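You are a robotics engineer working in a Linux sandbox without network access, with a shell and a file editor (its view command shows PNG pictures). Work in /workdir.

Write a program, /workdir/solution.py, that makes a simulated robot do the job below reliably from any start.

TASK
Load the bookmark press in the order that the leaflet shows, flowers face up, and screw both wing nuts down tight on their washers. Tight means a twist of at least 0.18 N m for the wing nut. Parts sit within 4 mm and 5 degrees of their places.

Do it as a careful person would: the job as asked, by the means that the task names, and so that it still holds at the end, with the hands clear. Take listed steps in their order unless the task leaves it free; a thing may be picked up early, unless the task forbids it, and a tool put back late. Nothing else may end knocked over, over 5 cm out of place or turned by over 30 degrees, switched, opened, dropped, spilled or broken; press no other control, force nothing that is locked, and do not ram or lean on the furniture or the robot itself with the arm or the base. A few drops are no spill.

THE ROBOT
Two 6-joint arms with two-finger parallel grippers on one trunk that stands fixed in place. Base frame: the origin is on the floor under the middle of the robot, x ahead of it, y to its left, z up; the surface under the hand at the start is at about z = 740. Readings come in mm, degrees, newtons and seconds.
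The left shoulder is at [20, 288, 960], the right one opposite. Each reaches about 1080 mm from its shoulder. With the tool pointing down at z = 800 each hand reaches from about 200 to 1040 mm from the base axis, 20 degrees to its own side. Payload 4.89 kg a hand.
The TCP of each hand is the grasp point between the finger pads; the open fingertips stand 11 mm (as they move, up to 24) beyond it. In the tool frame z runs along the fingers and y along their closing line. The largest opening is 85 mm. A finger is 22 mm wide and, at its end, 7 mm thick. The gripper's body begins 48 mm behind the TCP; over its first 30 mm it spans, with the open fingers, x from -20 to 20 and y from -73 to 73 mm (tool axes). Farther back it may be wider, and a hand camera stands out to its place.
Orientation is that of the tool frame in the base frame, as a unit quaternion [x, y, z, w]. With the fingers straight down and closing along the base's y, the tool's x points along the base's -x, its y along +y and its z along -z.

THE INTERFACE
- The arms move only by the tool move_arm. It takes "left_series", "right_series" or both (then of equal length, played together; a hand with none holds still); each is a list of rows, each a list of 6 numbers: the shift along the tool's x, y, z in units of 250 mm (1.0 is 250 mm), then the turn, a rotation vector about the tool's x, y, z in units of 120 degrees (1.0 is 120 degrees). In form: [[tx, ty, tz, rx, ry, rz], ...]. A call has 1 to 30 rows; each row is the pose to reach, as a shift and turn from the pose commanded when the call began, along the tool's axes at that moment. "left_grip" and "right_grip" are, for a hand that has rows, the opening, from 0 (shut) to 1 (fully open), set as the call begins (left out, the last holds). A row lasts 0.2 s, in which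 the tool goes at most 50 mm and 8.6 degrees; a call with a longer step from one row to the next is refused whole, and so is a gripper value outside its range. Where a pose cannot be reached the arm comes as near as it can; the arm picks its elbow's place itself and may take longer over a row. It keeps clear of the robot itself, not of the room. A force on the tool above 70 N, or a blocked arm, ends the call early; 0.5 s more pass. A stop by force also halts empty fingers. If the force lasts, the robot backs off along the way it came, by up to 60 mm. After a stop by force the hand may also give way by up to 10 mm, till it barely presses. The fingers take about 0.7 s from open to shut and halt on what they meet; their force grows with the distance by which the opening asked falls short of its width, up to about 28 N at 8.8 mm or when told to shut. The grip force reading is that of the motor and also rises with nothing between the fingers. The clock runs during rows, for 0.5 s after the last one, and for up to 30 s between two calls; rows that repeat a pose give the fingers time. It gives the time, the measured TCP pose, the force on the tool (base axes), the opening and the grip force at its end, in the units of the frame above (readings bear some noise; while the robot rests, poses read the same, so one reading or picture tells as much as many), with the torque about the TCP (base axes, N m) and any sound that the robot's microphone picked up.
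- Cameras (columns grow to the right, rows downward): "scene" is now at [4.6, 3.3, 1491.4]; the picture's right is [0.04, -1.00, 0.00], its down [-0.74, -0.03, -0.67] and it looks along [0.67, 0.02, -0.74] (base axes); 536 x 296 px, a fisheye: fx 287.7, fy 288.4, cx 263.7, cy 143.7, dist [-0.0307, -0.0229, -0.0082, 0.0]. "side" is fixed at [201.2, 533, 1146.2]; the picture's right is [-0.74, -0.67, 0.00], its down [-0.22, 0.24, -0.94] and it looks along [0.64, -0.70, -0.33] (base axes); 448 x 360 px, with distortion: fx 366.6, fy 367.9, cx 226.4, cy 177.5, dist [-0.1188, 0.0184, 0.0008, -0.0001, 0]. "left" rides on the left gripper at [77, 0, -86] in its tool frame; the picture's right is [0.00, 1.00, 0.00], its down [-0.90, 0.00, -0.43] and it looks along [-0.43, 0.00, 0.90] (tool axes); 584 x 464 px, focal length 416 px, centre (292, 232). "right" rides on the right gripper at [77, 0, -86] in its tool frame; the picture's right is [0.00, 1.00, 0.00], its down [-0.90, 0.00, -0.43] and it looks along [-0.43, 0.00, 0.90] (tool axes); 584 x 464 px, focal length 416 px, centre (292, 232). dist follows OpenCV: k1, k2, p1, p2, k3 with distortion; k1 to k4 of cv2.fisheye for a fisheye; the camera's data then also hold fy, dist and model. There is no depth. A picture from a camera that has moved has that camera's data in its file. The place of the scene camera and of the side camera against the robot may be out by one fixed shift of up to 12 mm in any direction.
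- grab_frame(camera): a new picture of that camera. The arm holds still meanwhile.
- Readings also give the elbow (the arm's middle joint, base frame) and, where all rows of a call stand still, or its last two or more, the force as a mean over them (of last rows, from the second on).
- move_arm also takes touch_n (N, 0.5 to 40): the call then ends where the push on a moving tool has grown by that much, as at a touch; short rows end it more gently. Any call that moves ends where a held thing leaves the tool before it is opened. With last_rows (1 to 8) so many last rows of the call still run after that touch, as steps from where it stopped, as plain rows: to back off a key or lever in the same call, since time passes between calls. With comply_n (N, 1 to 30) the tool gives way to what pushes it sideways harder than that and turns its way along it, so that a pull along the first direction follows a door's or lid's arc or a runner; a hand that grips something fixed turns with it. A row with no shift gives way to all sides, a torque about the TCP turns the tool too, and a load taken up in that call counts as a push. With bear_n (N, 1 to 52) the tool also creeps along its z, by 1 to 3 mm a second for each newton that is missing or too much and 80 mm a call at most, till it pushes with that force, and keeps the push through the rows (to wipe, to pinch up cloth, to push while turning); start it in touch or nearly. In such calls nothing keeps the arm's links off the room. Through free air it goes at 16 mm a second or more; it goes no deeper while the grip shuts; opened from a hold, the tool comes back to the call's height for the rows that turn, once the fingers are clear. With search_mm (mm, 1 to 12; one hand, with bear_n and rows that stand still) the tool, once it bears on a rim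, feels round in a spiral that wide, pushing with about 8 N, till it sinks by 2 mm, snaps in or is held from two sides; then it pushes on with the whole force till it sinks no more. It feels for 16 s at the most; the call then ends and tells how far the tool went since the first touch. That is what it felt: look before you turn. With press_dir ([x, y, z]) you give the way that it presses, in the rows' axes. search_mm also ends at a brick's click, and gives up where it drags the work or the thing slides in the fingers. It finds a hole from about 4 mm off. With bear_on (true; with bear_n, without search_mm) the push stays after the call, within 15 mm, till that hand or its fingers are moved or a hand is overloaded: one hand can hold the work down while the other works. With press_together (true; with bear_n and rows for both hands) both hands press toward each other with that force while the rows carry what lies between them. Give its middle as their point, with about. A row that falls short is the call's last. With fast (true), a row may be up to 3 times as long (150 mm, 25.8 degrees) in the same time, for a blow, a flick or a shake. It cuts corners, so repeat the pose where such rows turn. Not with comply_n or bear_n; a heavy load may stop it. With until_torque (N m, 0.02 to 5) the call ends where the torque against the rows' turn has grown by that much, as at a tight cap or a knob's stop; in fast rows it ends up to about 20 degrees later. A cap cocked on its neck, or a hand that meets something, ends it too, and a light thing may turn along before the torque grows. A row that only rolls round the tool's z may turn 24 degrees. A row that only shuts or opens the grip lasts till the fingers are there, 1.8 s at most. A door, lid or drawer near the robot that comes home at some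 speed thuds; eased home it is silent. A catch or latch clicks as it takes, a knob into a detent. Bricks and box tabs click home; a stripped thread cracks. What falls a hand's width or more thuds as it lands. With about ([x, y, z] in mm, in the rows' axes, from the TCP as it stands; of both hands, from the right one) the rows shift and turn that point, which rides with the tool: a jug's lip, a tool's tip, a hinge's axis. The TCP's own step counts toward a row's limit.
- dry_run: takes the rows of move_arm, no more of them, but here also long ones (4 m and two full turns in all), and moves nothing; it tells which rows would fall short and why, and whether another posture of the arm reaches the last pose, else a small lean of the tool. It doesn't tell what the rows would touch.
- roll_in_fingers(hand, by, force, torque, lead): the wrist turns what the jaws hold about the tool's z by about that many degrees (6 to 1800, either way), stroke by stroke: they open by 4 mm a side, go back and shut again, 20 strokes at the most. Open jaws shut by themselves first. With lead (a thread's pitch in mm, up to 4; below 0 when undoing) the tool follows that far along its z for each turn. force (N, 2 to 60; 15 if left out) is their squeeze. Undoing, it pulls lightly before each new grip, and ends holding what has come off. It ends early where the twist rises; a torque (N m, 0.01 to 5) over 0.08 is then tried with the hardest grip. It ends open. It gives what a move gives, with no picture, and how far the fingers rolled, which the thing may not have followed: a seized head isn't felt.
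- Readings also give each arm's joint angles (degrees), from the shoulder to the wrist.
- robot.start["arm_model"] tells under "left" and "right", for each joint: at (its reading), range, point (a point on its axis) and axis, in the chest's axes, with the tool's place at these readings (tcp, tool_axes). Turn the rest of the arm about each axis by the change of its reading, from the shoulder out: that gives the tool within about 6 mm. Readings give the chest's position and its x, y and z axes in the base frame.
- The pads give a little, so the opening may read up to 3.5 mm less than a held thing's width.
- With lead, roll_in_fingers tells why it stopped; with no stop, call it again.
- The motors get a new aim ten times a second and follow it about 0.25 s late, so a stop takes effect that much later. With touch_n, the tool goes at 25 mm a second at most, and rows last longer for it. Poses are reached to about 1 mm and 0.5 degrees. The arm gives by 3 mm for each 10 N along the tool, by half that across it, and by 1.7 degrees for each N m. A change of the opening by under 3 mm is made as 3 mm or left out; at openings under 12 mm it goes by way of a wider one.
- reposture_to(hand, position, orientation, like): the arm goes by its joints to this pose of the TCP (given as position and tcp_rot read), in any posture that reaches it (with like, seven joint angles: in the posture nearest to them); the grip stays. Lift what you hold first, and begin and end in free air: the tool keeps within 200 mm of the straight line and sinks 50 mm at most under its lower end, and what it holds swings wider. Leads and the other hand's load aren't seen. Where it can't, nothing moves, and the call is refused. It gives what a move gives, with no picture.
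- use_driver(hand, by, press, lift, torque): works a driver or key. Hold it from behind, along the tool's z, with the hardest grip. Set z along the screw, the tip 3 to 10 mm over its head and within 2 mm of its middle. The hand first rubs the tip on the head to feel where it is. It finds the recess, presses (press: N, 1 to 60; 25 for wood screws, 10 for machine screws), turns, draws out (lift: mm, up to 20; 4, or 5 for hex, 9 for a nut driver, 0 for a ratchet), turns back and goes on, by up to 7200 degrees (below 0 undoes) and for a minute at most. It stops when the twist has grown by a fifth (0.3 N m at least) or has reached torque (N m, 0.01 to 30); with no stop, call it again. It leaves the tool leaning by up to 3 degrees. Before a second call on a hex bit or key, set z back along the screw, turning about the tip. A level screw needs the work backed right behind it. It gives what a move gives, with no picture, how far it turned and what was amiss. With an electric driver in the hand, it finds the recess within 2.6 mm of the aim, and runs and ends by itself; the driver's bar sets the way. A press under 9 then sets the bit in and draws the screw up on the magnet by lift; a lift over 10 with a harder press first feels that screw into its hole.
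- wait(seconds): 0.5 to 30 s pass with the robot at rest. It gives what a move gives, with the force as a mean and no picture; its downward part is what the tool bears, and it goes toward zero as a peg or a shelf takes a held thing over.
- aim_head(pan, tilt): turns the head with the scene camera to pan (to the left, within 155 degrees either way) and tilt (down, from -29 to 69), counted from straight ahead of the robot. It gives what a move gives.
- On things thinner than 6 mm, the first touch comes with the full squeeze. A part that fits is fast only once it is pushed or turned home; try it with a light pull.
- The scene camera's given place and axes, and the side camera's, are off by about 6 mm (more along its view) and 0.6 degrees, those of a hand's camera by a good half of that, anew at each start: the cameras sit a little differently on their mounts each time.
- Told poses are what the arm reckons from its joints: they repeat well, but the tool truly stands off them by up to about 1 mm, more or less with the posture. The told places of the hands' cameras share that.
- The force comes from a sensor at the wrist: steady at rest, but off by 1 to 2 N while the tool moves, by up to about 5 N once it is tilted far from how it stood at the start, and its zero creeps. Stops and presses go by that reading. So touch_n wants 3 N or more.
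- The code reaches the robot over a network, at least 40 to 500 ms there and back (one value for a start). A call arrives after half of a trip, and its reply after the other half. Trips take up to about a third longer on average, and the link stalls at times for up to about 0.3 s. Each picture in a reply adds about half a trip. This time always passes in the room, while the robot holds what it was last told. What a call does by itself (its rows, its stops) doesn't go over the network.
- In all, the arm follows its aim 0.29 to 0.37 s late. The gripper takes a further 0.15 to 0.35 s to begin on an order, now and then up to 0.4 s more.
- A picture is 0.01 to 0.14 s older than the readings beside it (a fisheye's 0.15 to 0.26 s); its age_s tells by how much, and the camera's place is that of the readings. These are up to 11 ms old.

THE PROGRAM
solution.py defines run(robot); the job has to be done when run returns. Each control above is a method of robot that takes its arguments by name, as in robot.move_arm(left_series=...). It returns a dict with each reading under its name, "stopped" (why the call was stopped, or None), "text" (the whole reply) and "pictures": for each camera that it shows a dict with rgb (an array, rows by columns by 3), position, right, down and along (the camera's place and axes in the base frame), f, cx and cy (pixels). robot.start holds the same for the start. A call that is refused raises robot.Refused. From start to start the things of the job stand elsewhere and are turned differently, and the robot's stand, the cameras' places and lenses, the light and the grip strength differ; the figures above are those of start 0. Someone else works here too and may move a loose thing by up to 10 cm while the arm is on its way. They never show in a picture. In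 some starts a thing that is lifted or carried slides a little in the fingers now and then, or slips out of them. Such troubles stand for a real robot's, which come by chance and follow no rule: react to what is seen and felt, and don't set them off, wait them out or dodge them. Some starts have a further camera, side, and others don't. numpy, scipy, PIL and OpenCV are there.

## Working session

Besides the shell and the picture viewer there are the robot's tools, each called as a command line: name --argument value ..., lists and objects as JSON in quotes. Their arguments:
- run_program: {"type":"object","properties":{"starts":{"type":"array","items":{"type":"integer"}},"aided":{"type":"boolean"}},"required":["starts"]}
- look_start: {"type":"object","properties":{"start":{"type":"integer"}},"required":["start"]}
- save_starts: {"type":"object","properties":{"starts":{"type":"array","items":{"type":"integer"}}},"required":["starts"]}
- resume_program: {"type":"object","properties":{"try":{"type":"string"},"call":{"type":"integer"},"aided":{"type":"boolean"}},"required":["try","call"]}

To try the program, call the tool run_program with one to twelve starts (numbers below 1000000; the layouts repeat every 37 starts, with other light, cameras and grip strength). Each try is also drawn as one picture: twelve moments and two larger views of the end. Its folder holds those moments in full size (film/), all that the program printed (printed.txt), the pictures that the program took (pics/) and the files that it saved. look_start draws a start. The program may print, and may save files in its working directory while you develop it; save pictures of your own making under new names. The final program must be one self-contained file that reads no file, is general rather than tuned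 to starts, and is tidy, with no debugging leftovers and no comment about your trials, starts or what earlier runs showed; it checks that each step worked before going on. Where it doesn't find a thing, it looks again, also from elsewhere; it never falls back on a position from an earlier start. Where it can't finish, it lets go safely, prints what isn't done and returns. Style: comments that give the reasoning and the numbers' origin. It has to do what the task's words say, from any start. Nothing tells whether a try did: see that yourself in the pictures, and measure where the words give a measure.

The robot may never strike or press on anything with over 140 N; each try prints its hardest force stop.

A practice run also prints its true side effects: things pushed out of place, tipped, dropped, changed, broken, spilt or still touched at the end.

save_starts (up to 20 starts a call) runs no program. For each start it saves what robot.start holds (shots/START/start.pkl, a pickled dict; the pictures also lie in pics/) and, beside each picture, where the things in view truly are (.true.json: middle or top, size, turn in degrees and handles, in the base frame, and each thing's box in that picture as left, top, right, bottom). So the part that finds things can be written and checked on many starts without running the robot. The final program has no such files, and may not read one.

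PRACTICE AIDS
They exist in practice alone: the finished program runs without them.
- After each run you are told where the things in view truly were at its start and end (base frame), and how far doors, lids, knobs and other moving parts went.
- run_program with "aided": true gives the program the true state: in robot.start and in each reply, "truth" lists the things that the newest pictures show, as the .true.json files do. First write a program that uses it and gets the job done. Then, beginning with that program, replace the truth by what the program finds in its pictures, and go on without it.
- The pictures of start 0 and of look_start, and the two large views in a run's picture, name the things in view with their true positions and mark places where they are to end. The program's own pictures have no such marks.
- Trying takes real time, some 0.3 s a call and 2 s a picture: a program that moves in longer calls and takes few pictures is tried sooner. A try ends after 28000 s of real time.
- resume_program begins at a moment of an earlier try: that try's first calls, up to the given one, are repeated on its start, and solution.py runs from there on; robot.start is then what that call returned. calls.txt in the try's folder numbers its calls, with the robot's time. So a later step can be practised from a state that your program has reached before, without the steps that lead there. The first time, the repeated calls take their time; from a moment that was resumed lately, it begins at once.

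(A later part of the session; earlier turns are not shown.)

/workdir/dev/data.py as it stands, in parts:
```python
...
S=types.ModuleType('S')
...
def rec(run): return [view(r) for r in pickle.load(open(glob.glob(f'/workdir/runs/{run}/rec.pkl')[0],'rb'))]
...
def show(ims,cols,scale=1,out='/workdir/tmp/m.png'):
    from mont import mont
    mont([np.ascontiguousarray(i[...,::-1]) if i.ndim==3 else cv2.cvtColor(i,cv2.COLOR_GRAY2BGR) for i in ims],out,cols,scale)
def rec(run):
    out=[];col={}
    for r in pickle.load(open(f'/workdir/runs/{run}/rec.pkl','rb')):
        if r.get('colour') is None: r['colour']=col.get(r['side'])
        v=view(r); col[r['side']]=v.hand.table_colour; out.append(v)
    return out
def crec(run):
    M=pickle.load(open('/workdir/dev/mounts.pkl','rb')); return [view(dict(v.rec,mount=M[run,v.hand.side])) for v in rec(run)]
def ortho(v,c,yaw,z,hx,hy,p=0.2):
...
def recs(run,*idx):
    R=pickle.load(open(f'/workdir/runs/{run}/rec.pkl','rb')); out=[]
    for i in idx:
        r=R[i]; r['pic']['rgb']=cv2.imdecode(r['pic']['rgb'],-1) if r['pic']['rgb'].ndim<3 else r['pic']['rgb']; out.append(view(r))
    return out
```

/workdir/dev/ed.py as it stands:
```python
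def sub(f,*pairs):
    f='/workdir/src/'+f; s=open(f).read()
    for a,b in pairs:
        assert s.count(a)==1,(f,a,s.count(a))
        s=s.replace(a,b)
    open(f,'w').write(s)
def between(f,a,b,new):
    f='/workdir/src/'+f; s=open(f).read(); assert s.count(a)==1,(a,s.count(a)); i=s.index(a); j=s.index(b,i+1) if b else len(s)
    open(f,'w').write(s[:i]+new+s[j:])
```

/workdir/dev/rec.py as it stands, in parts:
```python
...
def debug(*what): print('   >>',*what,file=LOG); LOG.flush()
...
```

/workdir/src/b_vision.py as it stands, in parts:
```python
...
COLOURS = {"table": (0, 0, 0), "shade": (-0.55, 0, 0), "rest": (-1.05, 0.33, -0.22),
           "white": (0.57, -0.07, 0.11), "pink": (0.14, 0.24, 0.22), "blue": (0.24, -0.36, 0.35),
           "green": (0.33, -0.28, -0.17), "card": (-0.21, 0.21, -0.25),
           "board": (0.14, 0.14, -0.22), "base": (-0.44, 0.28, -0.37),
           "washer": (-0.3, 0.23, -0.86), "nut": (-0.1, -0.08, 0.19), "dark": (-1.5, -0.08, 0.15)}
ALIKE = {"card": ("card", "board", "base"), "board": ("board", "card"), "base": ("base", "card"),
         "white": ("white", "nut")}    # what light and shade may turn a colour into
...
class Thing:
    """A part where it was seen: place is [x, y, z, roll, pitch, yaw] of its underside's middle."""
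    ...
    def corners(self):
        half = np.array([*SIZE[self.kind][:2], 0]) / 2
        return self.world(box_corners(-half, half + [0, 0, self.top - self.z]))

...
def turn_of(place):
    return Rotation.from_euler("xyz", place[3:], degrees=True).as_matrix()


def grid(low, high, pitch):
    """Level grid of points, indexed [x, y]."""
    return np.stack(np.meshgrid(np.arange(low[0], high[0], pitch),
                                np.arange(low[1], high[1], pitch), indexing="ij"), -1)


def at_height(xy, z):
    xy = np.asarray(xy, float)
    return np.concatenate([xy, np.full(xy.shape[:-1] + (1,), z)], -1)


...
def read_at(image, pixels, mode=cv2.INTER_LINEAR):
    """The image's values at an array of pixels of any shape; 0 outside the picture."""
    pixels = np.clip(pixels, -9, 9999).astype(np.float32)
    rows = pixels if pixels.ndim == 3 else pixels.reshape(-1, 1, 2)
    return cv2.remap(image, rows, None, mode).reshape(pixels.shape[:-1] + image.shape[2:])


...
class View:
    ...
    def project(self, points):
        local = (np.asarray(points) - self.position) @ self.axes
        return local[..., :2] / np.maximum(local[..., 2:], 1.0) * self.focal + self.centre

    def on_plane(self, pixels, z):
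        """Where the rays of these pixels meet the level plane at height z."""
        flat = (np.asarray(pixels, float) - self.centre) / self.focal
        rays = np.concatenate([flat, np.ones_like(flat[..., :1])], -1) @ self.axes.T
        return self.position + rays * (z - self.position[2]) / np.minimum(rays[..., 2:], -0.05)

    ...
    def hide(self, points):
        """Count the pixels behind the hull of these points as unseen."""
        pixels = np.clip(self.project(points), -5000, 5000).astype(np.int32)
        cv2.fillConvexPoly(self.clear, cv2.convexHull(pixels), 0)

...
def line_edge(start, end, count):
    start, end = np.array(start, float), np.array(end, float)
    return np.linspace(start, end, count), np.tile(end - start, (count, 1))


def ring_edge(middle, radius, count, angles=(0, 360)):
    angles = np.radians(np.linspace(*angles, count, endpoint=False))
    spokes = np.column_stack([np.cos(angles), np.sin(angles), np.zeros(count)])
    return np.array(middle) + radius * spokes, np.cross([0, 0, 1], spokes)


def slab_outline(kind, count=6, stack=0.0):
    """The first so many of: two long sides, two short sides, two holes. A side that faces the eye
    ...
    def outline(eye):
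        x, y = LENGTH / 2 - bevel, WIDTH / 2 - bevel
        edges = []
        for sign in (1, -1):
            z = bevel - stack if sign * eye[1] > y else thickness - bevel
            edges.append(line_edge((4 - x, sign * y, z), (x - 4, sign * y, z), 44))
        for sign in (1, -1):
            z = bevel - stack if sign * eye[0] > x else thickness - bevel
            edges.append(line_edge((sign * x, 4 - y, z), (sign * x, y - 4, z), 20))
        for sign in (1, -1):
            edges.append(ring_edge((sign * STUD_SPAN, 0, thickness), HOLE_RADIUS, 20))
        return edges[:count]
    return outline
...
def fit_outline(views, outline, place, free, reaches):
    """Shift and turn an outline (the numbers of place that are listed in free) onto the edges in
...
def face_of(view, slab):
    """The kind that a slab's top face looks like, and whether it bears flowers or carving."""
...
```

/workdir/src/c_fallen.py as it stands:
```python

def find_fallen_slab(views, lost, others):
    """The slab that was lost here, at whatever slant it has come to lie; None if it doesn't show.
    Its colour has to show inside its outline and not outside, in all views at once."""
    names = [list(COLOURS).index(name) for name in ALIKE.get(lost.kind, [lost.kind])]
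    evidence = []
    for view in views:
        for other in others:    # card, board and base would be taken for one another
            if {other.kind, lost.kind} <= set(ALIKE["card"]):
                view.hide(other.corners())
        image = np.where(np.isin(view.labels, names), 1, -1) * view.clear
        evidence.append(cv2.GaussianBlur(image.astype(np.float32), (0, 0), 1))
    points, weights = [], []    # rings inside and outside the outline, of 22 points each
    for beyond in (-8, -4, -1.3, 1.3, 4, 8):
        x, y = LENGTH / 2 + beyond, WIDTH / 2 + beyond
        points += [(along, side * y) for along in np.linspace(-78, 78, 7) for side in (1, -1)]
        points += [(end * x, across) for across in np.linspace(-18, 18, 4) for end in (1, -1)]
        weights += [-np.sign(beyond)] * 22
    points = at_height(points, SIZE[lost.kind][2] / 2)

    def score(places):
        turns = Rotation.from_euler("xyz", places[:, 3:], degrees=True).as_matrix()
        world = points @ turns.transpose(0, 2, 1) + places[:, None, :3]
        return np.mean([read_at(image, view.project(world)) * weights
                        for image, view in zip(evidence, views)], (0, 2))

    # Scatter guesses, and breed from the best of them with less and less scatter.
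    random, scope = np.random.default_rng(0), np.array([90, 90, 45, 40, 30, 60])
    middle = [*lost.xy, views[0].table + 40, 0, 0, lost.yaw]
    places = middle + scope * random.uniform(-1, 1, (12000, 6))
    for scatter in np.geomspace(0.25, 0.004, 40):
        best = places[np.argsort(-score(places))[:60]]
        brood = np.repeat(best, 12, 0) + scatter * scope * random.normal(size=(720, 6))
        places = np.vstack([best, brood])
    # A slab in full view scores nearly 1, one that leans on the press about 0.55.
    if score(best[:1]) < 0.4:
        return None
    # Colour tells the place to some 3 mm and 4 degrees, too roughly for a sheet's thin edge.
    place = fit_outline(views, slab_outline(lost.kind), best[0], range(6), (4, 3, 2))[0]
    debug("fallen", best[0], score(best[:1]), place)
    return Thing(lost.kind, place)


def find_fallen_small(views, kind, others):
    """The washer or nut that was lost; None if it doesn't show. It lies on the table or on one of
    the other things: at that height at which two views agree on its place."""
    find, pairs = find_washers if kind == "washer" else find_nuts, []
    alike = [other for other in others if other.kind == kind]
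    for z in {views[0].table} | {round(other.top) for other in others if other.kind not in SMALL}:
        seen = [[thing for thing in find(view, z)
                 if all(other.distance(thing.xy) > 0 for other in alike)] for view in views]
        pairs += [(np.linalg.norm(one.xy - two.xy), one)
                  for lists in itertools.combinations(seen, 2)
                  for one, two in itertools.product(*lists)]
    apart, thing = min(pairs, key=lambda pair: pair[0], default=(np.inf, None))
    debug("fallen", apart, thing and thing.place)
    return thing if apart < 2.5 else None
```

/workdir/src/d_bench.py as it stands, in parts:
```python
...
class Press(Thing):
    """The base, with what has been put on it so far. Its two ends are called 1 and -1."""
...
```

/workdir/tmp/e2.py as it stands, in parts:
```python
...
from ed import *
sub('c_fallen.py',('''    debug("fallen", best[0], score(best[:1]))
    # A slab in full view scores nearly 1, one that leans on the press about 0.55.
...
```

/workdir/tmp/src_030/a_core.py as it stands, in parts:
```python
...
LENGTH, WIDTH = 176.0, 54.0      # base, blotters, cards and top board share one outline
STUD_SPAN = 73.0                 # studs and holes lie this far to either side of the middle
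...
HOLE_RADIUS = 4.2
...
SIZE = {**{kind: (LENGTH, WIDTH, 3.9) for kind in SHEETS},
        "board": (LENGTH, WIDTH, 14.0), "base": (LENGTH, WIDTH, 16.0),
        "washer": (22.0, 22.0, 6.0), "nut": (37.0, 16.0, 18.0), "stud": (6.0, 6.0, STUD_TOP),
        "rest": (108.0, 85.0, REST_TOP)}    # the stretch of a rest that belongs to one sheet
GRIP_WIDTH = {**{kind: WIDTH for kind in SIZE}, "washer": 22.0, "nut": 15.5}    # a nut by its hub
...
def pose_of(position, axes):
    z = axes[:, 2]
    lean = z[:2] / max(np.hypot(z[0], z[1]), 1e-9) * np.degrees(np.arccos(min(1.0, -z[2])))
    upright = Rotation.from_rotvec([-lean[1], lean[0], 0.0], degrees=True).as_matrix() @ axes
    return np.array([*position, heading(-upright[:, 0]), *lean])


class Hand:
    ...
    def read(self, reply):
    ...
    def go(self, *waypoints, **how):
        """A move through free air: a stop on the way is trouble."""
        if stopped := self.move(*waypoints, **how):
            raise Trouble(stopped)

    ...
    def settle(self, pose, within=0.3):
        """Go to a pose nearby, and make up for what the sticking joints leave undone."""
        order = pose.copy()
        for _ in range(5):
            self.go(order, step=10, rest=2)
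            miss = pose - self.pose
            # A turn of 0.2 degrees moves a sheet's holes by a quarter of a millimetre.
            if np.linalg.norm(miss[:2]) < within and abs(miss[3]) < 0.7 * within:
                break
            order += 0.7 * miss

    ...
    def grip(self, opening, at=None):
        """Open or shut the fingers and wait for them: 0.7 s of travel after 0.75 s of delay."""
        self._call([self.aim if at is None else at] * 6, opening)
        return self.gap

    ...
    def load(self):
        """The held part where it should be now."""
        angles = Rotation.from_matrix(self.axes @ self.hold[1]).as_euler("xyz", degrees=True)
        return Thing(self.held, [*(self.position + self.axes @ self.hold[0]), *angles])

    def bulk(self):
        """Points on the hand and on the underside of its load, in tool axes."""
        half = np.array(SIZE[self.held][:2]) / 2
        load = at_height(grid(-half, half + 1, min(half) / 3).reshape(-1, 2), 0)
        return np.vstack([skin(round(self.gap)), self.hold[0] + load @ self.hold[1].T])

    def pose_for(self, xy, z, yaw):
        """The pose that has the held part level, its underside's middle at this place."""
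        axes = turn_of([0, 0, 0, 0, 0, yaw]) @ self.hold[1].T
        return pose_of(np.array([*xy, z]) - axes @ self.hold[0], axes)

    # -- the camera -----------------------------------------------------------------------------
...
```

View /workdir/tmp/m.png

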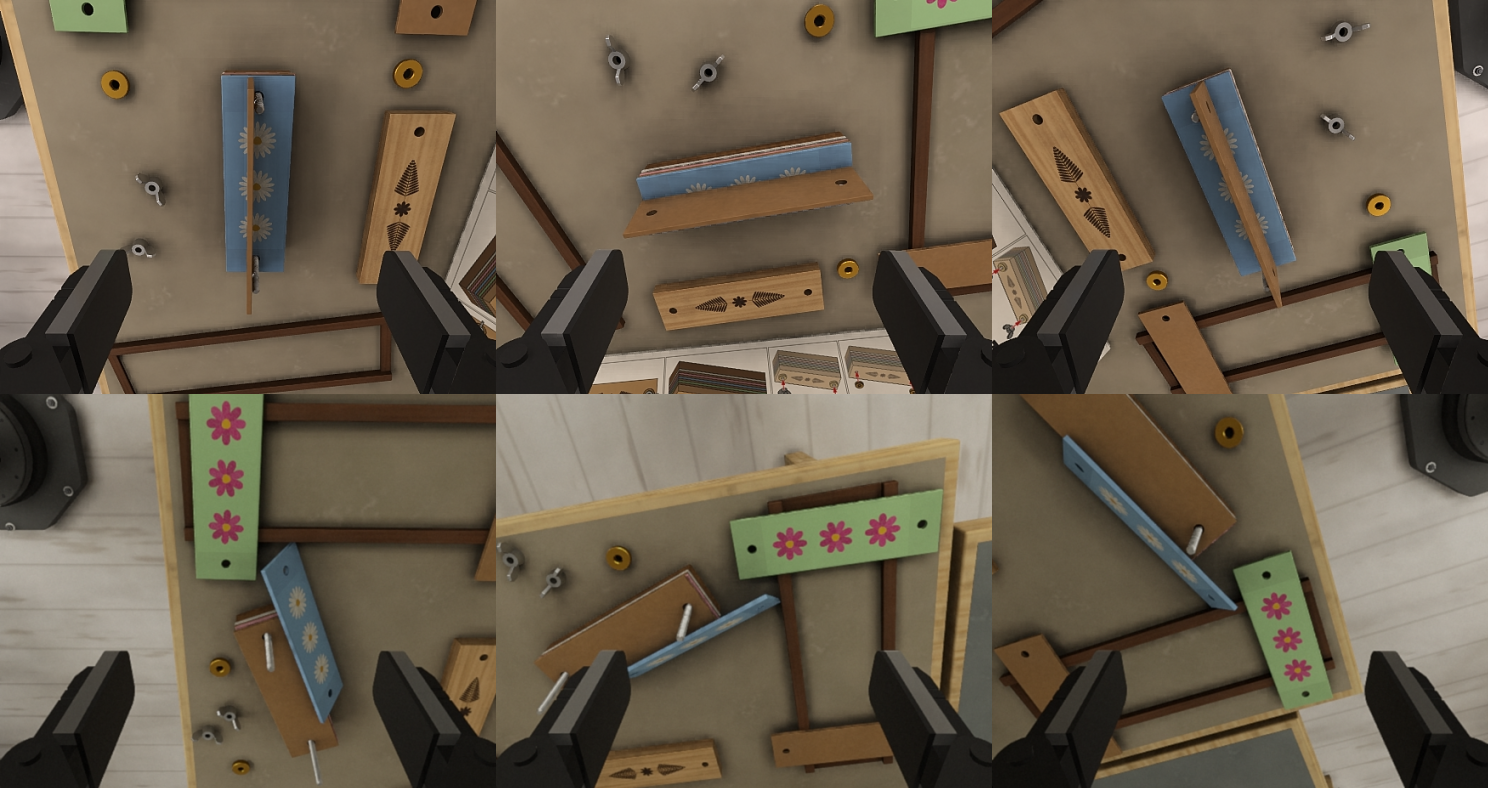

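```bash
cd /workdir; sed -n 260,545p src/b_vision.py; cat dev/x3.py
```

```text
    Returns which of their points are in sight, which were found, and a function that tells by how
    many pixels the outline misses each of them from any place."""
    points, tangents = (np.vstack(part) for part in zip(*edges))

    def pixels_of(points, place):
        return view.project(points @ turn_of(place).T + place[:3])

    pixels = pixels_of(points, place)
    normals = (pixels_of(points + 0.01 * tangents, place) - pixels) @ [[0, 1], [-1, 0]]
    normals /= np.linalg.norm(normals, axis=1, keepdims=True) + 1e-9
    steps = np.arange(-reach - 1, reach + 1.1, 0.5)
    lines = pixels[:, None] + normals[:, None] * steps[:, None]
    clear = ndimage.minimum_filter1d(read_at(view.clear, lines, cv2.INTER_NEAREST), 9) > 0
    seen = clear[:, len(steps) // 2]
    profile = read_at(view.contrast, lines, cv2.INTER_CUBIC)
    slope = np.linalg.norm(profile[:, 2:] - profile[:, :-2], axis=2) * clear[:, 1:-1]
    best, each = slope[:, 1:-1].argmax(1) + 1, np.arange(len(points))
    before, peak, after = (slope[each, best + k] for k in (-1, 0, 1))
    # The grain of a picture makes slopes of up to 0.03.
    found = seen & (peak >= np.maximum(before, after)) & (peak > 0.035)
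    shift = steps[best + 1] + 0.25 * (before - after) / (before - 2 * peak + after - 1e-9)
    return seen, found, lambda place: ((pixels_of(points, place) - pixels) * normals).sum(1) - shift


def fit_outline(views, outline, place, free, reaches):
    """Shift and turn an outline (the numbers of place that are listed in free) onto the edges in
    a view or a list of views, sought within fewer and fewer pixels. Returns the place, and for
    each of the outline's edges the share that is in sight and the share of that which was found."""
    views, place, free = np.atleast_1d(views), np.array(place, float), list(free)
    for reach in reaches:
        outlines = [outline(turn_of(place).T @ (view.position - place[:3])) for view in views]
        *marks, gauges = zip(*(seek_edges(view, edges, place, reach)
                               for view, edges in zip(views, outlines)))
        (seen, found), start = map(np.concatenate, marks), place[free]

        def misses(values):
            place[free] = values
            return np.concatenate([gauge(place) for gauge in gauges])

        if found.sum() < 3 * len(free):
            found[:] = False
            break
        # The weak pull toward the start settles whatever the visible edges leave open.
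        place[free] = least_squares(
            lambda values: np.append(misses(values)[found], 0.03 * (values - start)), start,
            loss="cauchy", f_scale=max(0.7, reach / 5), max_nfev=15).x
        found &= np.abs(misses(place[free])) < 1.0
    cuts = np.cumsum([len(edge[0]) for edges in outlines for edge in edges])[:-1]
    seen = np.array([part.mean() for part in np.split(seen, cuts)])
    found = np.array([part.mean() for part in np.split(found, cuts)])
    return place, seen, found / np.maximum(seen, 1e-6)


def peaks(score, least, apart):
    """Indices of the local maxima of at least this score, best first."""
    spots = np.argwhere((score >= least) & (score == ndimage.maximum_filter(score, apart)))
    return sorted(map(tuple, spots), key=lambda spot: -score[spot])


def distinct(things, apart):
    """Of things that were seen at one place, the best."""
    kept = []
    for thing in sorted(things, key=lambda thing: -thing.quality):
        if all(np.linalg.norm(thing.xy - other.xy) > apart for other in kept):
            kept.append(thing)
    return kept


def face_of(view, slab):
    """The kind that a slab's top face looks like, and whether it bears flowers or carving."""
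    local = grid((-84, -24), (85, 25), 3)
    points = slab.world(at_height(local, SIZE[slab.kind][2]))
    x, y = np.abs(local[..., 0]), np.abs(local[..., 1])
    tones, seen = view.tone(points) / COLOUR_SPREAD, view.sees(points)
    margin, middle = seen & (y > 17), seen & (x < 50) & (y < 10)
    if min(margin.sum(), middle.sum()) < 40:
        return None, False
    tone = np.median(tones[margin], 0)
    share = (np.linalg.norm(tones[middle] - tone, axis=1) > 2.2).mean()
    adorned = share > 0.2
    # Card and board are much alike in colour, but only the board is carved.
    names = [name for name in COLOURS if name not in (("card", "base") if adorned else ("board",))]
    kind = min(names, key=lambda name: np.linalg.norm(tone - COLOURS[name] / COLOUR_SPREAD))
    return kind, adorned


def holes_show(view, slab):
    """Whether a hole is in sight, and all those in sight are dark against the slab."""
    verdicts = []
    for x in (STUD_SPAN, -STUD_SPAN):
        inner, outer = (slab.world(ring_edge((x, 0, SIZE[slab.kind][2]), radius, 12)[0])
                        for radius in (1.5, 8))
        if view.sees(outer).all():
            darker = np.median(view.tone(outer)[:, 0]) - view.tone(inner)[:, 0].mean()
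            coloured = view.shows(outer, *ALIKE.get(slab.kind, [slab.kind])).mean()
            verdicts.append(darker > 0.4 and coloured > 0.8)
    return bool(verdicts) and all(verdicts)


def studs_show(view, slab):
    """Whether bare metal stands out of this slab at both holes."""
    for x in (STUD_SPAN, -STUD_SPAN):
        height = min(view.table + STUD_TOP - slab.top, 20)
        shank = slab.world(line_edge((x, 0, 0), (x, 0, height), 9)[0] + [0, 0, SIZE[slab.kind][2]])
        if not view.sees(shank).all():
            return False
        if view.shows(shank, "nut", "white", "table", "shade", "washer").mean() < 0.5:
            return False
    return True


@functools.cache
def slab_kernel(angle, pitch):
    """Weights for a slab's colour: wanted just inside its outline, unwanted just outside. The
    two ends count as much as the two long sides."""
    local = grid((-102, -102), (103, 103), pitch) @ np.array([unit(angle), unit(angle + 90)]).T
    beyond = np.moveaxis(np.abs(local) - [LENGTH / 2, WIDTH / 2], -1, 0)
    kernel = 0
    for across, along in (beyond, beyond[::-1]):
        for low, high, weight in ((-9, -1, 0.5), (2, 9, -0.5)):
            band = (low < across) & (across < high) & (along < 0)
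            kernel = kernel + band * weight / band.sum()
    return kernel.astype(np.float32)


def guess_slabs(view, kind, underside):
    """Rough places at this height where a patch of a slab's colour and size shows."""
    thickness, pitch = SIZE[kind][2], 3.0
    ground = view.ground(underside + thickness, pitch)
    mask = view.shows(ground, kind).astype(np.float32)
    if mask.sum() * pitch ** 2 < 0.1 * LENGTH * WIDTH:
        return []
    mask = np.maximum(mask, 0.7 * view.shows(ground, *ALIKE.get(kind, ())), dtype=np.float32)
    angles = range(-90, 90, 4)
    scores = [cv2.filter2D(mask, -1, slab_kernel(angle, pitch), borderType=cv2.BORDER_CONSTANT)
              for angle in angles]
    best = np.argmax(scores, 0)
    return [[*ground[spot][:2], underside, 0, 0, angles[best[spot]]]
            for spot in peaks(np.max(scores, 0), 0.35, 15)[:8]]


def fit_slabs(view, kind, guesses, stack=0.0):
    """The level slabs that show near these places. Their size in the picture tells their height."""
    things = []
    for guess in guesses:
        per_mm = view.focal / np.linalg.norm(guess[:3] - view.position)
        place, seen, found = fit_outline(view, slab_outline(kind, 4, stack), guess, (0, 1, 2, 5),
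                                         (6 * per_mm, 3 * per_mm, 3, 2))
        slab, in_sight = Thing(kind, place, (seen * found).mean() + 0.1 * per_mm), seen > 0.3
        if (in_sight[:2].all() and in_sight[2:].any() and found[in_sight].min() > 0.4
                and abs(slab.z - guess[2]) < 25 and face_of(view, slab)[0] == kind):
            things.append(slab)
    return distinct(things, 30)


def ring_score(image, pitch, rings):
    """Sum of the image's means over rings (inner radius, outer radius, weight) about each pixel."""
    radius = np.linalg.norm(grid((-16, -16), (16.1, 16.1), pitch), axis=-1)
    masks = [((radius >= inner) & (radius < outer), weight) for inner, outer, weight in rings]
    kernel = sum(mask * weight / mask.sum() for mask, weight in masks)
    return cv2.filter2D(image.astype(np.float32), -1, kernel.astype(np.float32))


def find_washers(view, underside):
    """Washers: a ring of brass around a darker bore."""
    ground = view.ground(underside + SIZE["washer"][2], 1.0)
    tone = view.tone(ground)
    # Glints bleach the brass in places, so its lack of blue counts by degrees.
    brass = np.clip((-tone[..., 2] - 0.35) / 0.3, 0, 1) * view.sees(ground)
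    bore = ring_score(tone[..., 0], 1.0, [(0, 2.5, -1), (5.5, 9, 1)])
    things = []
    for spot in peaks(ring_score(brass, 1.0, [(4.5, 10, 1), (13, 16, -1)]), 0.35, 15)[:8]:
        per_mm = view.focal / np.linalg.norm(ground[spot] - view.position)
        guess = [*ground[spot][:2], underside, 0, 0, 0]
        place, seen, found = fit_outline(view, washer_outline, guess, (0, 1), (3 * per_mm, 3, 2))
        middle = np.clip(np.rint(place[:2] - ground[0, 0, :2]), 0, np.array(bore.shape) - 1)
        if seen[0] > 0.5 and found[0] > 0.6 and bore[tuple(middle.astype(int))] > 0.25:
            things.append(Thing("washer", place, seen[0] * found[0] + 0.1 * per_mm))
    return distinct(things, 12)


def wing_heading(view, place):
    """The heading at which the two wing tops stand out most from what lies beside them."""
    angles = np.arange(-90, 90, 3)
    along = np.concatenate([np.arange(11.5, 16.5), -np.arange(11.5, 16.5)])[:, None]

    def shine(aside):
        spots = np.array([place[:2] + along * unit(a) + aside * unit(a + 90) for a in angles])
        tone = view.tone(at_height(spots, place[2] + SIZE["nut"][2]))
        return (tone[..., 0] + 2 * tone[..., 2]).mean(1)

    score = shine(0) - (shine(3.5) + shine(-3.5)) / 2
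    return angles[score.argmax()], score.max()


def find_nuts(view, underside):
    """Wing nuts: a ring of bare metal, bluer than the table, around a dark bore."""
    ground = view.ground(underside + HUB_TOP, 1.0)
    tone = view.tone(ground)
    metal = view.shows(ground, "nut", "white")
    bright = ring_score(tone[..., 0], 1.0, [(0, 2.5, -1), (4, 6, 1)])
    alone = ring_score(metal, 1.0, [(4, 6, 1), (10, 16, -1)])
    things = []
    for spot in peaks(np.minimum(bright, 0.5) * alone * (bright > 0.2), 0.09, 11)[:8]:
        per_mm = view.focal / np.linalg.norm(ground[spot] - view.position)
        place = np.array([*ground[spot][:2], underside, 0, 0, 0])
        place[5], wings = wing_heading(view, place)
        place, seen, found = fit_outline(view, nut_outline, place, (0, 1, 5),
                                         (max(1.5, 1.2 * per_mm), 1.5))
        if wings > 0.2 and seen.min() > 0.45 and found.min() > 0.4 and found.mean() > 0.6:
            things.append(Thing("nut", place, (seen * found).mean() + 0.1 * per_mm))
    return distinct(things, 12)


def find_loose(view, kind):
    """The parts of a kind that lie about, on the table or on the rests."""
    if kind in ("washer", "nut"):
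        return (find_washers if kind == "washer" else find_nuts)(view, view.table)
    guesses = guess_slabs(view, kind, view.table + (REST_TOP if kind in SHEETS else 0))
    return [slab for slab in fit_slabs(view, kind, guesses) if holes_show(view, slab)]


def find_stud(view, stud, within):
    """Where the end of a stud is that the camera looks down on, sought this far from where it is
    thought to be; None if it doesn't show."""
    shifts = at_height(grid((-within, -within), (within + 0.1, within + 0.1), 0.2), 0)

    def values(image, radius, z):
        ring = stud.world(ring_edge((0, 0, z), radius, 32)[0])
        return read_at(image, view.project(ring + shifts.reshape(-1, 1, 3)))

    # The hole far below looks as wide as the stud's end, but it is black and the chamfer isn't.
    lit = np.clip((values(view.tones, 2.6, STUD_TOP - 0.5)[..., 0] + 1.3) / 0.5, 0, 1)
    score = 0
    for radius, z in ((SIZE["stud"][0] / 2, STUD_TOP - 1), (STUD_END_RADIUS, STUD_TOP)):
        step = values(view.contrast, radius + 0.3, z) - values(view.contrast, radius - 0.3, z)
        # The root lets a faint edge all round count for more than a strong piece of one.
        score += (np.sqrt(np.linalg.norm(step, axis=-1)) * (2 * lit - 1)).mean(1)
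    score, ends = score.reshape(shifts.shape[:2]), []
    for spot in peaks(score, 0.6 * score.max(), 5)[:4]:
        start = stud.place + np.append(shifts[spot], [0, 0, 0])
        place, _, found = fit_outline(view, stud_outline, start, (0, 1), (1.5, 1.5))
        debug("stud", (place - stud.place)[:2], found, round(score[spot], 2))
        if found.max() > 0.55:
            ends.append(Thing("stud", place, score[spot] * found.mean()))
    return distinct(ends, 0)[0].xy if ends else None


def find_hub(view, nut):
    """Where the hub of a nut is that the camera looks down on, sought within 5 mm of where it is
    thought to be; None if it doesn't show. The stud's end may fill its bore."""
    ground = at_height(nut.xy + grid((-16, -16), (16.1, 16.1), 0.5), nut.z + HUB_TOP)
    metal = view.shows(ground, *METAL)
    score = ring_score(metal, 0.5, [(3.7, 6, 1), (8.5, 10.5, -1)])[22:-22, 22:-22]
    start = ground[22:, 22:][np.unravel_index(score.argmax(), score.shape)]
    place, _, found = fit_outline(view, lambda _eye: [ring_edge((0, 0, 0), HUB_RADIUS, 40)],
                                  [*start, 0, 0, 0], (0, 1, 2), (3, 2))
    debug("hub", start[:2] - nut.xy, place[:3] - [*nut.xy, nut.z + HUB_TOP], found, round(score.max(), 2))
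    return place[:2] if score.max() > 0.4 and found[0] > 0.5 else None


def nut_height(view, nut):
    """How far above this place a nut stands on its stud, from a view at a slant."""
    def metal(radius, height):
        ring = nut.world(ring_edge((0, 0, HUB_TOP + height), radius, 48)[0])
        return view.shows(ring, *METAL).mean()

    return max(np.arange(-3, 10, 0.5), key=lambda height: metal(HUB_RADIUS - 0.7, height)
               - metal(HUB_RADIUS + 0.7, height))


def refit(view, thing, free, within, outline=None):
    """The part as the view shows it, sought this far from where it should be; None if its edges
    don't show there. Only the numbers of its place that are listed in free may change."""
    outline = (outline or {"washer": washer_outline, "nut": nut_outline}.get(thing.kind)
               or slab_outline(thing.kind))
    per_mm = view.focal / np.linalg.norm(thing.place[:3] - view.position)
    for reach in (1.5, within):
        place, seen, found = fit_outline(view, outline, thing.place, free,
                                         (reach * per_mm, reach * per_mm / 2.5 + 1, 3, 2))
        found = found[seen > 0.25]
        debug("refit", thing.kind, reach, place - thing.place, seen, found)
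        # A slab that has slid along its length still shows two of its edges where they were.
        if len(found) and found.mean() > 0.6 and (found > 0.35).sum() >= min(3, len(found)):
            return Thing(thing.kind, place)
    return None
# drop the load on purpose: DROPS = list of (function in the stack, n-th call there, fraction of the rows)
_move=Hand._call
def _call(self,poses,opening=None,**k):
    names=[f.function for f in inspect.stack()[1:8]]
    if self.held and DROPS and 'put_back' not in names and DROPS[0][0](self,names,poses):
        d=DROPS.pop(0); n=max(1,int(len(poses)*d[1]))
        if n>1: _move(self,poses[:n],None)
        debug('DROP',self.held,self.load().place); print('DROP',self.held,self.load().place)
        _move(self,(poses[n:n+2] or poses[-1:])+[(poses[n:n+2] or poses[-1:])[-1]]*3,self.gap+16)
        return 'the load left the tool (test)'
    return _move(self,poses,opening,**k)
Hand._call=_call
_nx=Job.next_step
def _stop(self):
    s=_nx(self)
    if not DROPS and self.surveyed and not self.searches and UNTIL(self): return None
    return s
Job.next_step=_stop
def far(h,poses): return np.linalg.norm(poses[-1][:2]-h.aim[:2])
```

```bash
cd /workdir; rm -rf tmp/src_033; cp -r src tmp/src_033; cat dev/ed.py; python - <<'E'
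import sys; sys.path.insert(0,'dev')
from ed import *
sub('a_core.py',
("""    def bulk(self):""","""    def by_faces(self):
        \"\"\"Whether the load is pinched by its faces, as a slab is that was found standing.\"\"\"
        return abs(self.hold[1][1, 2]) > 0.7

    def still_holds(self):
        width = SIZE[self.held][2] if self.by_faces() else GRIP_WIDTH[self.held]
        return self.grip(0) > max(width - 5, width / 2)

    def bulk(self):"""),
("""        \"\"\"The pose that has the held part level, its underside's middle at this place.\"\"\"
        axes = turn_of([0, 0, 0, 0, 0, yaw]) @ self.hold[1].T
        return pose_of(np.array([*xy, z]) - axes @ self.hold[0], axes)
""","""        \"\"\"The pose that has the held part level, its underside's middle at this place. A slab that
        is held by its faces stands on its free edge instead, leaning so that it would fall there.\"\"\"
        place = np.array([*xy, z, 0, 0, yaw])
        if self.by_faces():
            side = np.sign(self.hold[1][2, 1])
            place = rolled(place, [0, side * WIDTH / 2, 0], -60 * side)
        axes = turn_of(place) @ self.hold[1].T
        return pose_of(place[:3] - axes @ self.hold[0], axes)
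"""),
("""            self.go(order, step=10, rest=2)
""","""            self.go(order, step=10, rest=2, touch_n=10)
"""))
sub('b_vision.py',
("""def grid(low, high, pitch):""","""def rolled(place, pivot, angle):
    \"\"\"A part's place once it has rolled about its length, through this point of its own.\"\"\"
    after = place + [0, 0, 0, angle, 0, 0]
    after[:3] += (turn_of(place) - turn_of(after)) @ pivot
    return after


def grid(low, high, pitch):"""),
("""        edges = []
        for sign in (1, -1):
            z = bevel - stack if sign * eye[1] > y else thickness - bevel
            edges.append(line_edge((4 - x, sign * y, z), (x - 4, sign * y, z), 44))
        for sign in (1, -1):
            z = bevel - stack if sign * eye[0] > x else thickness - bevel
            edges.append(line_edge((sign * x, 4 - y, z), (sign * x, y - 4, z), 20))
        for sign in (1, -1):
            edges.append(ring_edge((sign * STUD_SPAN, 0, thickness), HOLE_RADIUS, 20))
""","""        back, front = (bevel - stack, thickness - bevel)[::1 if eye[2] > 0 else -1]
        edges = []
        for sign in (1, -1):
            z = back if sign * eye[1] > y else front
            edges.append(line_edge((4 - x, sign * y, z), (x - 4, sign * y, z), 44))
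        for sign in (1, -1):
            z = back if sign * eye[0] > x else front
            edges.append(line_edge((sign * x, 4 - y, z), (sign * x, y - 4, z), 20))
        for sign in (1, -1):
            edges.append(ring_edge((sign * STUD_SPAN, 0, thickness * (eye[2] > 0)), HOLE_RADIUS, 20))
"""))
E
python - <<'E'
import glob,pickle
# all retrieve views recorded so far
for f in sorted(glob.glob('/workdir/runs/0[23]*/rec.pkl')):
    R=pickle.load(open(f,'rb')); idx=[i for i,r in enumerate(R) if r['name']=='retrieve']
    if idx: print(f.split('/')[3],idx)
E
```

```text
def sub(f,*pairs):
    f='/workdir/src/'+f; s=open(f).read()
    for a,b in pairs:
        assert s.count(a)==1,(f,a,s.count(a))
        s=s.replace(a,b)
    open(f,'w').write(s)
def between(f,a,b,new):
    f='/workdir/src/'+f; s=open(f).read(); assert s.count(a)==1,(a,s.count(a)); i=s.index(a); j=s.index(b,i+1) if b else len(s)
    open(f,'w').write(s[:i]+new+s[j:])
022_start0 [3, 4, 5, 22, 23, 24, 37, 38, 39]
024_start1 [3, 4, 5, 22, 23, 24, 37, 38, 39, 56, 57, 58, 59, 60, 61, 62, 63, 64, 65, 66, 67, 88, 89, 90]
025_start1 [7, 8, 9, 12, 13, 14, 18, 19, 20, 39, 40, 41]
026_start1 [7, 8, 9, 13, 14, 15, 19, 20, 21]
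027_start146 [35, 36, 37, 105, 106, 107]
030_start115 [26, 27, 28, 83, 84, 85]
030_start116 [65, 66, 67]
030_start120 [51, 52, 53, 54, 55, 56, 57, 58, 59, 60, 61, 62, 74, 75, 76, 77, 78, 79]
030_start121 [38, 39, 40, 41, 42, 43, 60, 61, 62]
030_start122 [28, 29, 30]
031_start122 [0, 1, 2, 14, 15, 16, 17, 18, 19]
032_start123 [25, 26, 27, 92, 93, 94, 117, 118, 119]
032_start128 [55, 56, 57]
032_start131 [53, 54, 55]
032_start134 [65, 66, 67, 79, 80, 81, 93, 94, 95]
032_start135 [48, 49, 50, 51, 52, 53]
032_start136 [45, 46, 47, 69, 70, 71]
033_start112 [52, 53, 54, 105, 106, 107]
033_start139 [33, 34, 35, 57, 58, 59]
033_start141 [56, 57, 58, 96, 97, 98, 159, 160, 161]
033_start144 [55, 56, 57, 58, 59, 60, 61, 62, 63, 64, 65, 66, 67, 68, 69, 70, 71, 72, 73, 110, 111, 112, 113, 114, 115, 116, 117, 118, 119, 120, 121, 122, 123, 124, 125, 126, 127]
033_start147 [48, 49, 50, 51, 52, 53, 54, 55, 56, 57, 58, 59, 60, 61, 62, 63, 64, 65, 66, 67]
```

```bash
cd /workdir; python - <<'E'
import sys; sys.path.insert(0,'dev')
from ed import *
between('c_fallen.py','def find_fallen_slab','def find_fallen_small','''def find_fallen_slab(views, lost, others):
    """The slab that was lost here, at whatever slant it has come to lie or stand; None if it
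    doesn't show. Its colour has to show inside its outline and not outside, in all views."""
    names = [list(COLOURS).index(name) for name in ALIKE.get(lost.kind, [lost.kind])]
    thickness, evidence = SIZE[lost.kind][2], []
    for view in views:
        for other in others:    # card, board and base would be taken for one another
            if {other.kind, lost.kind} <= set(ALIKE["card"]):
                view.hide(other.corners())
        image = np.where(np.isin(view.labels, names), 1, -1) * view.clear
        evidence.append(cv2.GaussianBlur(image.astype(np.float32), (0, 0), 1))
    points, weights = [], []    # rings inside and outside the outline, of 22 points each
    for beyond in (-8, -4, -1.3, 1.3, 4, 8):
        x, y = LENGTH / 2 + beyond, WIDTH / 2 + beyond
        points += [(along, side * y) for along in np.linspace(-78, 78, 7) for side in (1, -1)]
        points += [(end * x, across) for across in np.linspace(-18, 18, 4) for end in (1, -1)]
        weights += [-np.sign(beyond)] * 22
    points = at_height(points, thickness / 2)

    def score(places):
        turns = Rotation.from_euler("xyz", places[:, 3:], degrees=True).as_matrix()
        world = points @ turns.transpose(0, 2, 1) + places[:, None, :3]
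        fits = [(read_at(image, view.project(world)) * weights).mean(1)
                for image, view in zip(evidence, views)]
        # A view that has the slab edge-on can tell little, so it counts for less.
        sights = np.array([view.position - places[:, :3] for view in views])
        counts = np.abs((sights * turns[..., 2]).sum(-1)) / np.linalg.norm(sights, axis=-1)
        sunk = np.maximum(views[0].table - 5 - world[..., 2].min(1), 0)
        return np.average(fits, 0, counts + 0.1) - sunk / 50

    # Scatter guesses, and breed from the best of them with less and less scatter; for a slab that
    # lies flat, and for one that leans or stands either way.
    random, scope = np.random.default_rng(0), np.array([110, 110, 45, 35, 30, 60])
    winners = []
    for roll in (0, 60, -60):
        middle = [*lost.xy, views[0].table + 40, roll, 0, lost.yaw]
        places = middle + scope * random.uniform(-1, 1, (12000, 6))
        for scatter in np.geomspace(0.25, 0.004, 40):
            best = places[np.argsort(-score(places))[:60]]
            brood = np.repeat(best, 12, 0) + scatter * scope * random.normal(size=(720, 6))
            places = np.vstack([best, brood])
        winners.append(best[:1])
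    best = max(winners, key=score)
    debug("fallen", [(w[0], score(w)) for w in winners])
    # A slab in full view scores nearly 1, one that leans on the press about 0.55.
    if score(best) < 0.4:
        return None
    # Colour tells the place to some 3 mm and 4 degrees, too roughly for a sheet's thin edge.
    place = fit_outline(views, slab_outline(lost.kind), best[0], range(6), (4, 3, 2))[0]
    # Its top is the face with the flowers or the carving.
    middle, normal = [0, 0, thickness / 2], turn_of(place)[:, 2]
    view = max(views, key=lambda view: abs(normal @ (view.position - place[:3])))
    shown = Thing(lost.kind, rolled(place, middle, 180 * (normal @ (view.position - place[:3]) < 0)))
    debug("fallen", shown.place, face_of(view, shown))
    looks_like, adorned = face_of(view, shown)
    if lost.kind in ("card", "base") or adorned or looks_like is None:
        return shown
    return Thing(lost.kind, rolled(shown.place, middle, 180))


''')
E
cat > dev/t_fall2.py <<'E'
import sys,time,re; sys.path.insert(0,'/workdir/dev')
from data import *
ORDER=['base','white','card','pink','card','blue','card','green','card','board']
S.debug=lambda *a: print('     ',*a) if '-v' in sys.argv else None
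for f in sorted(glob.glob('/workdir/runs/03*/rec.pkl')):
    run=f.split('/')[3]
    if len(sys.argv)>1 and sys.argv[1]!='all' and sys.argv[1] not in run: continue
    R=pickle.load(open(f,'rb')); idx=[i for i,r in enumerate(R) if r['name']=='retrieve']
    st=pickle.load(open(f.replace('rec','states'),'rb')); log=open(f.replace('rec.pkl','log.txt')).read()
    for i in idx[::3]:
        if i+2 not in idx: continue
        vs=recs(run,i,i+1,i+2); pl,layers,fit=R[i]['press']
        if len(layers)==10: continue
        s=pickle.loads(st[max(k for k in st if k<=R[i]['n'])]); kind=ORDER[len(layers)]
        picks=re.findall(r'>> pick \w+ (\w+)',log[:log.index(f'>> view {i}\n')]); kind=picks[-1] if picks else kind
        if kind in S.SMALL: continue
        press=S.Press(); press.place=pl; press.layers=layers
        lost=S.Thing(kind,[*vs[0].on_plane((292,215),760),0,0,pl[5]])
        top=S.Thing(layers[-1],[*press.xy,press.top-S.SIZE[layers[-1]][2],0,0,press.yaw])
        t=time.time(); slab=S.find_fallen_slab(vs,lost,[S.Thing(*t) for t in s['loose']]+[top]*(kind!='base'))
        old=log[log.index(f'>> view {i+2}\n'):].split('\n')[1]
        print(run,i,kind,slab and slab.place,'%.1fs'%(time.time()-t),'| old',old[old.rfind('['):][:60])
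E
python dev/t_fall2.py all
```

```text
030_start115 26 white [730.44  26.9  755.37  -5.74   0.02 -88.76] 2.9s | old [0.94]
030_start116 65 card [789.83  93.77 749.27   0.04  -0.24 -89.49] 2.6s | old [0.91]
030_start120 51 card [ 758.9  -230.67  761.23   45.84    1.22  -81.19] 2.7s | old [0.72]
030_start120 54 card [ 757.6  -231.22  753.93   32.24   -0.14  -80.84] 2.6s | old [0.75]
030_start120 57 card [ 743.76 -228.86  749.94   12.25    2.44  -72.03] 2.8s | old [0.89]
030_start120 60 card [ 731.26 -232.59  744.51    1.39    2.07  -77.43] 2.6s | old [0.85]
030_start120 74 card [ 793.91 -288.4   756.21    1.78    5.07  -87.9 ] 2.5s | old [0.88]
030_start120 77 card [ 851.3  -344.28  747.68   -0.44   -5.14  -93.84] 2.5s | old [0.92]
030_start121 38 pink [ 771.6  -286.88  745.58   -0.61    3.39   90.08] 2.5s | old [0.91]
030_start121 41 pink [ 795.81 -284.92  745.47   -0.31    3.39   94.36] 2.4s | old [0.91]
030_start121 60 card [792.09 -97.74 767.33  -0.34   0.18  89.71] 2.5s | old [-12.5, 80.8, -65.1, -4.0, 1.4, 70.0]', 'left_grip': 1.0}
030_start122 28 white [769.83  58.3  756.42  -0.78   2.09  92.14] 2.7s | old [88.0, -0.9, -59.7, 0.0, -0.0, 69.9]', 'left_grip': 1.0}
031_start122 0 white [769.88  58.33 756.46  -0.87   2.03  92.17] 2.9s | old [769.88  58.32 756.46   0.87  -2.02 -87.83]
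031_start122 14 white [ 721.83 -144.96  795.89   -0.58  -26.51   88.05] 2.8s | old [ 721.83 -144.97  795.89    0.59   26.51  -91.96]
031_start122 17 white [ 722.   -145.06  795.95   -0.71  -26.5    88.03] 2.3s | old [ 722.   -145.06  795.95    0.72   26.51  -91.97]
032_start128 55 card [ 803.32 -253.75  745.91    0.01    3.43   91.17] 2.6s | old [ 803.32 -253.76  745.89    0.04   -3.42  -88.83]
032_start131 53 card [ 754.75 -194.22  810.78    0.17   23.68   90.93] 2.6s | old [ 754.79 -194.23  810.77    0.2    23.69   90.9 ]
032_start134 65 card [665.59 -80.99 808.13  -0.13 -16.27  92.84] 2.7s | old [665.64 -80.95 808.17  -0.03  16.26 -87.13]
032_start134 79 card [902.12 116.22 749.37   0.48   0.09  88.05] 2.7s | old [902.12 116.22 749.37  -0.46  -0.08 -91.95]
032_start134 93 card [687.26  85.6  749.34   0.28   0.15  89.79] 2.7s | old [687.26  85.6  749.34  -0.3   -0.16 -90.21]
032_start135 48 blue [ 757.58 -274.83  748.74   -1.48    4.85   80.21] 2.8s | old [ 757.59 -274.82  748.71    1.44   -4.85  -99.79]
032_start135 51 blue [ 740.99 -278.79  748.68   -2.18    4.5    71.81] 2.7s | old [ 740.99 -278.79  748.7     2.23   -4.49 -108.19]
032_start136 45 card [ 659.65 -163.28  768.73    1.     -0.13   89.95] 2.9s | old [-124.6, -2.5, -59.6, 0.0, -0.0, 70.0]', 'left_grip': 1.0}
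032_start136 69 green [ 661.18 -154.96  821.21   -0.01   -0.04   90.07] 2.8s | old [ 661.18 -154.96  821.21    0.02    0.04  -89.93]
033_start112 52 card [ 887.12 -380.76  748.68   -0.26    0.04 -103.24] 2.4s | old [ 887.13 -380.77  748.68    0.26   -0.06   76.76]
033_start139 33 card [ 701.44 -289.76  752.7    -5.89    0.3   -90.29] 2.7s | old [ 701.46 -289.77  752.62   -5.86    0.25  -90.3 ]
033_start139 57 card [696.82  92.75 753.07   0.56  -0.06 -89.41] 2.6s | old [696.83  92.76 753.08   0.48  -0.05 -89.41]
033_start141 56 pink [ 653.25 -210.63  764.44   -0.27    0.09   90.24] 2.8s | old [255.0, 11.9, -61.5, 0.0, 0.1, 70.0]'}
033_start141 96 card [765.1   37.68 747.45   0.82  -4.98  89.55] 2.7s | old [765.1   37.68 747.45  -0.82   4.98 -90.45]
033_start144 55 card [793.11 -99.6  802.8   90.38   0.04 -89.77] 2.8s | old e
033_start144 58 card [793.19 -99.73 802.35  90.11   0.02 -89.83] 2.6s | old e
033_start144 61 card [793.15 -99.55 802.87  90.     0.   -89.83] 2.8s | old e
033_start144 64 card [793.17 -99.46 802.41  90.04  -0.07 -89.83] 2.7s | old e
033_start144 67 card [789.27 -99.52 802.8  -89.82   0.03 -89.86] 2.7s | old e
033_start144 70 card [793.06 -99.53 802.95  90.06   0.06 -89.83] 2.7s | old [-37.2, -44.3, -0.1, -0.1, -0.0, -80.0]', 'right_grip': 1.0}
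033_start144 112 card [ 791.67 -102.33  803.04   90.06   -0.14  -89.75] 2.7s | old [-19.2, -22.7, -2.1, 8.6, 0.1, -79.9]', 'left_grip': 1.0}
033_start144 115 card [ 791.62 -102.29  803.08   90.03   -0.06  -89.73] 2.6s | old [-33.6, -30.8, -2.3, 3.9, 1.8, -80.0]', 'left_grip': 1.0}
033_start144 118 card [ 791.56 -102.29  815.2    77.9    -2.78  -90.81] 2.9s | old [-39.6, -30.5, -2.8, 2.8, 3.4, -79.9]', 'left_grip': 1.0}
033_start144 121 card [794.86 -98.66 805.72  75.23  -1.74 -89.23] 2.9s | old [-37.2, -44.3, -0.1, 0.0, 0.0, -80.0]', 'left_grip': 1.0}
033_start144 124 card [ 791.59 -102.19  803.13   90.2    -0.13  -89.77] 2.7s | old [-38.1, -30.2, -2.7, 3.1, 3.1, -79.9]', 'left_grip': 1.0}
033_start147 48 blue [ 731.71 -121.24  762.66   54.63    0.09  111.13] 2.5s | old [ 731.71 -121.23  762.66  -54.63   -0.1   -68.88]
033_start147 51 blue [ 731.59 -121.01  762.47   54.66    0.14  111.12] 2.6s | old [ 731.59 -121.01  762.46  -54.66   -0.14  -68.88]
033_start147 54 blue [ 731.7  -121.09  762.29   54.66    0.11  111.12] 2.5s | old [ 731.7  -121.1   762.29  -54.66   -0.13  -68.89]
033_start147 57 blue [ 731.71 -121.26  762.36   54.67    0.01  111.15] 2.5s | old [ 731.7  -121.25  762.37  -54.67    0.    -68.85]
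033_start147 60 blue [ 731.97 -121.47  762.18   54.64   -0.02  111.14] 2.6s | old [ 731.98 -121.47  762.17  -54.64    0.02  -68.86]
033_start147 63 blue [ 731.82 -121.42  762.26   54.69    0.    111.13] 2.5s | old [ 731.82 -121.42  762.27  -54.7     0.    -68.87]
```

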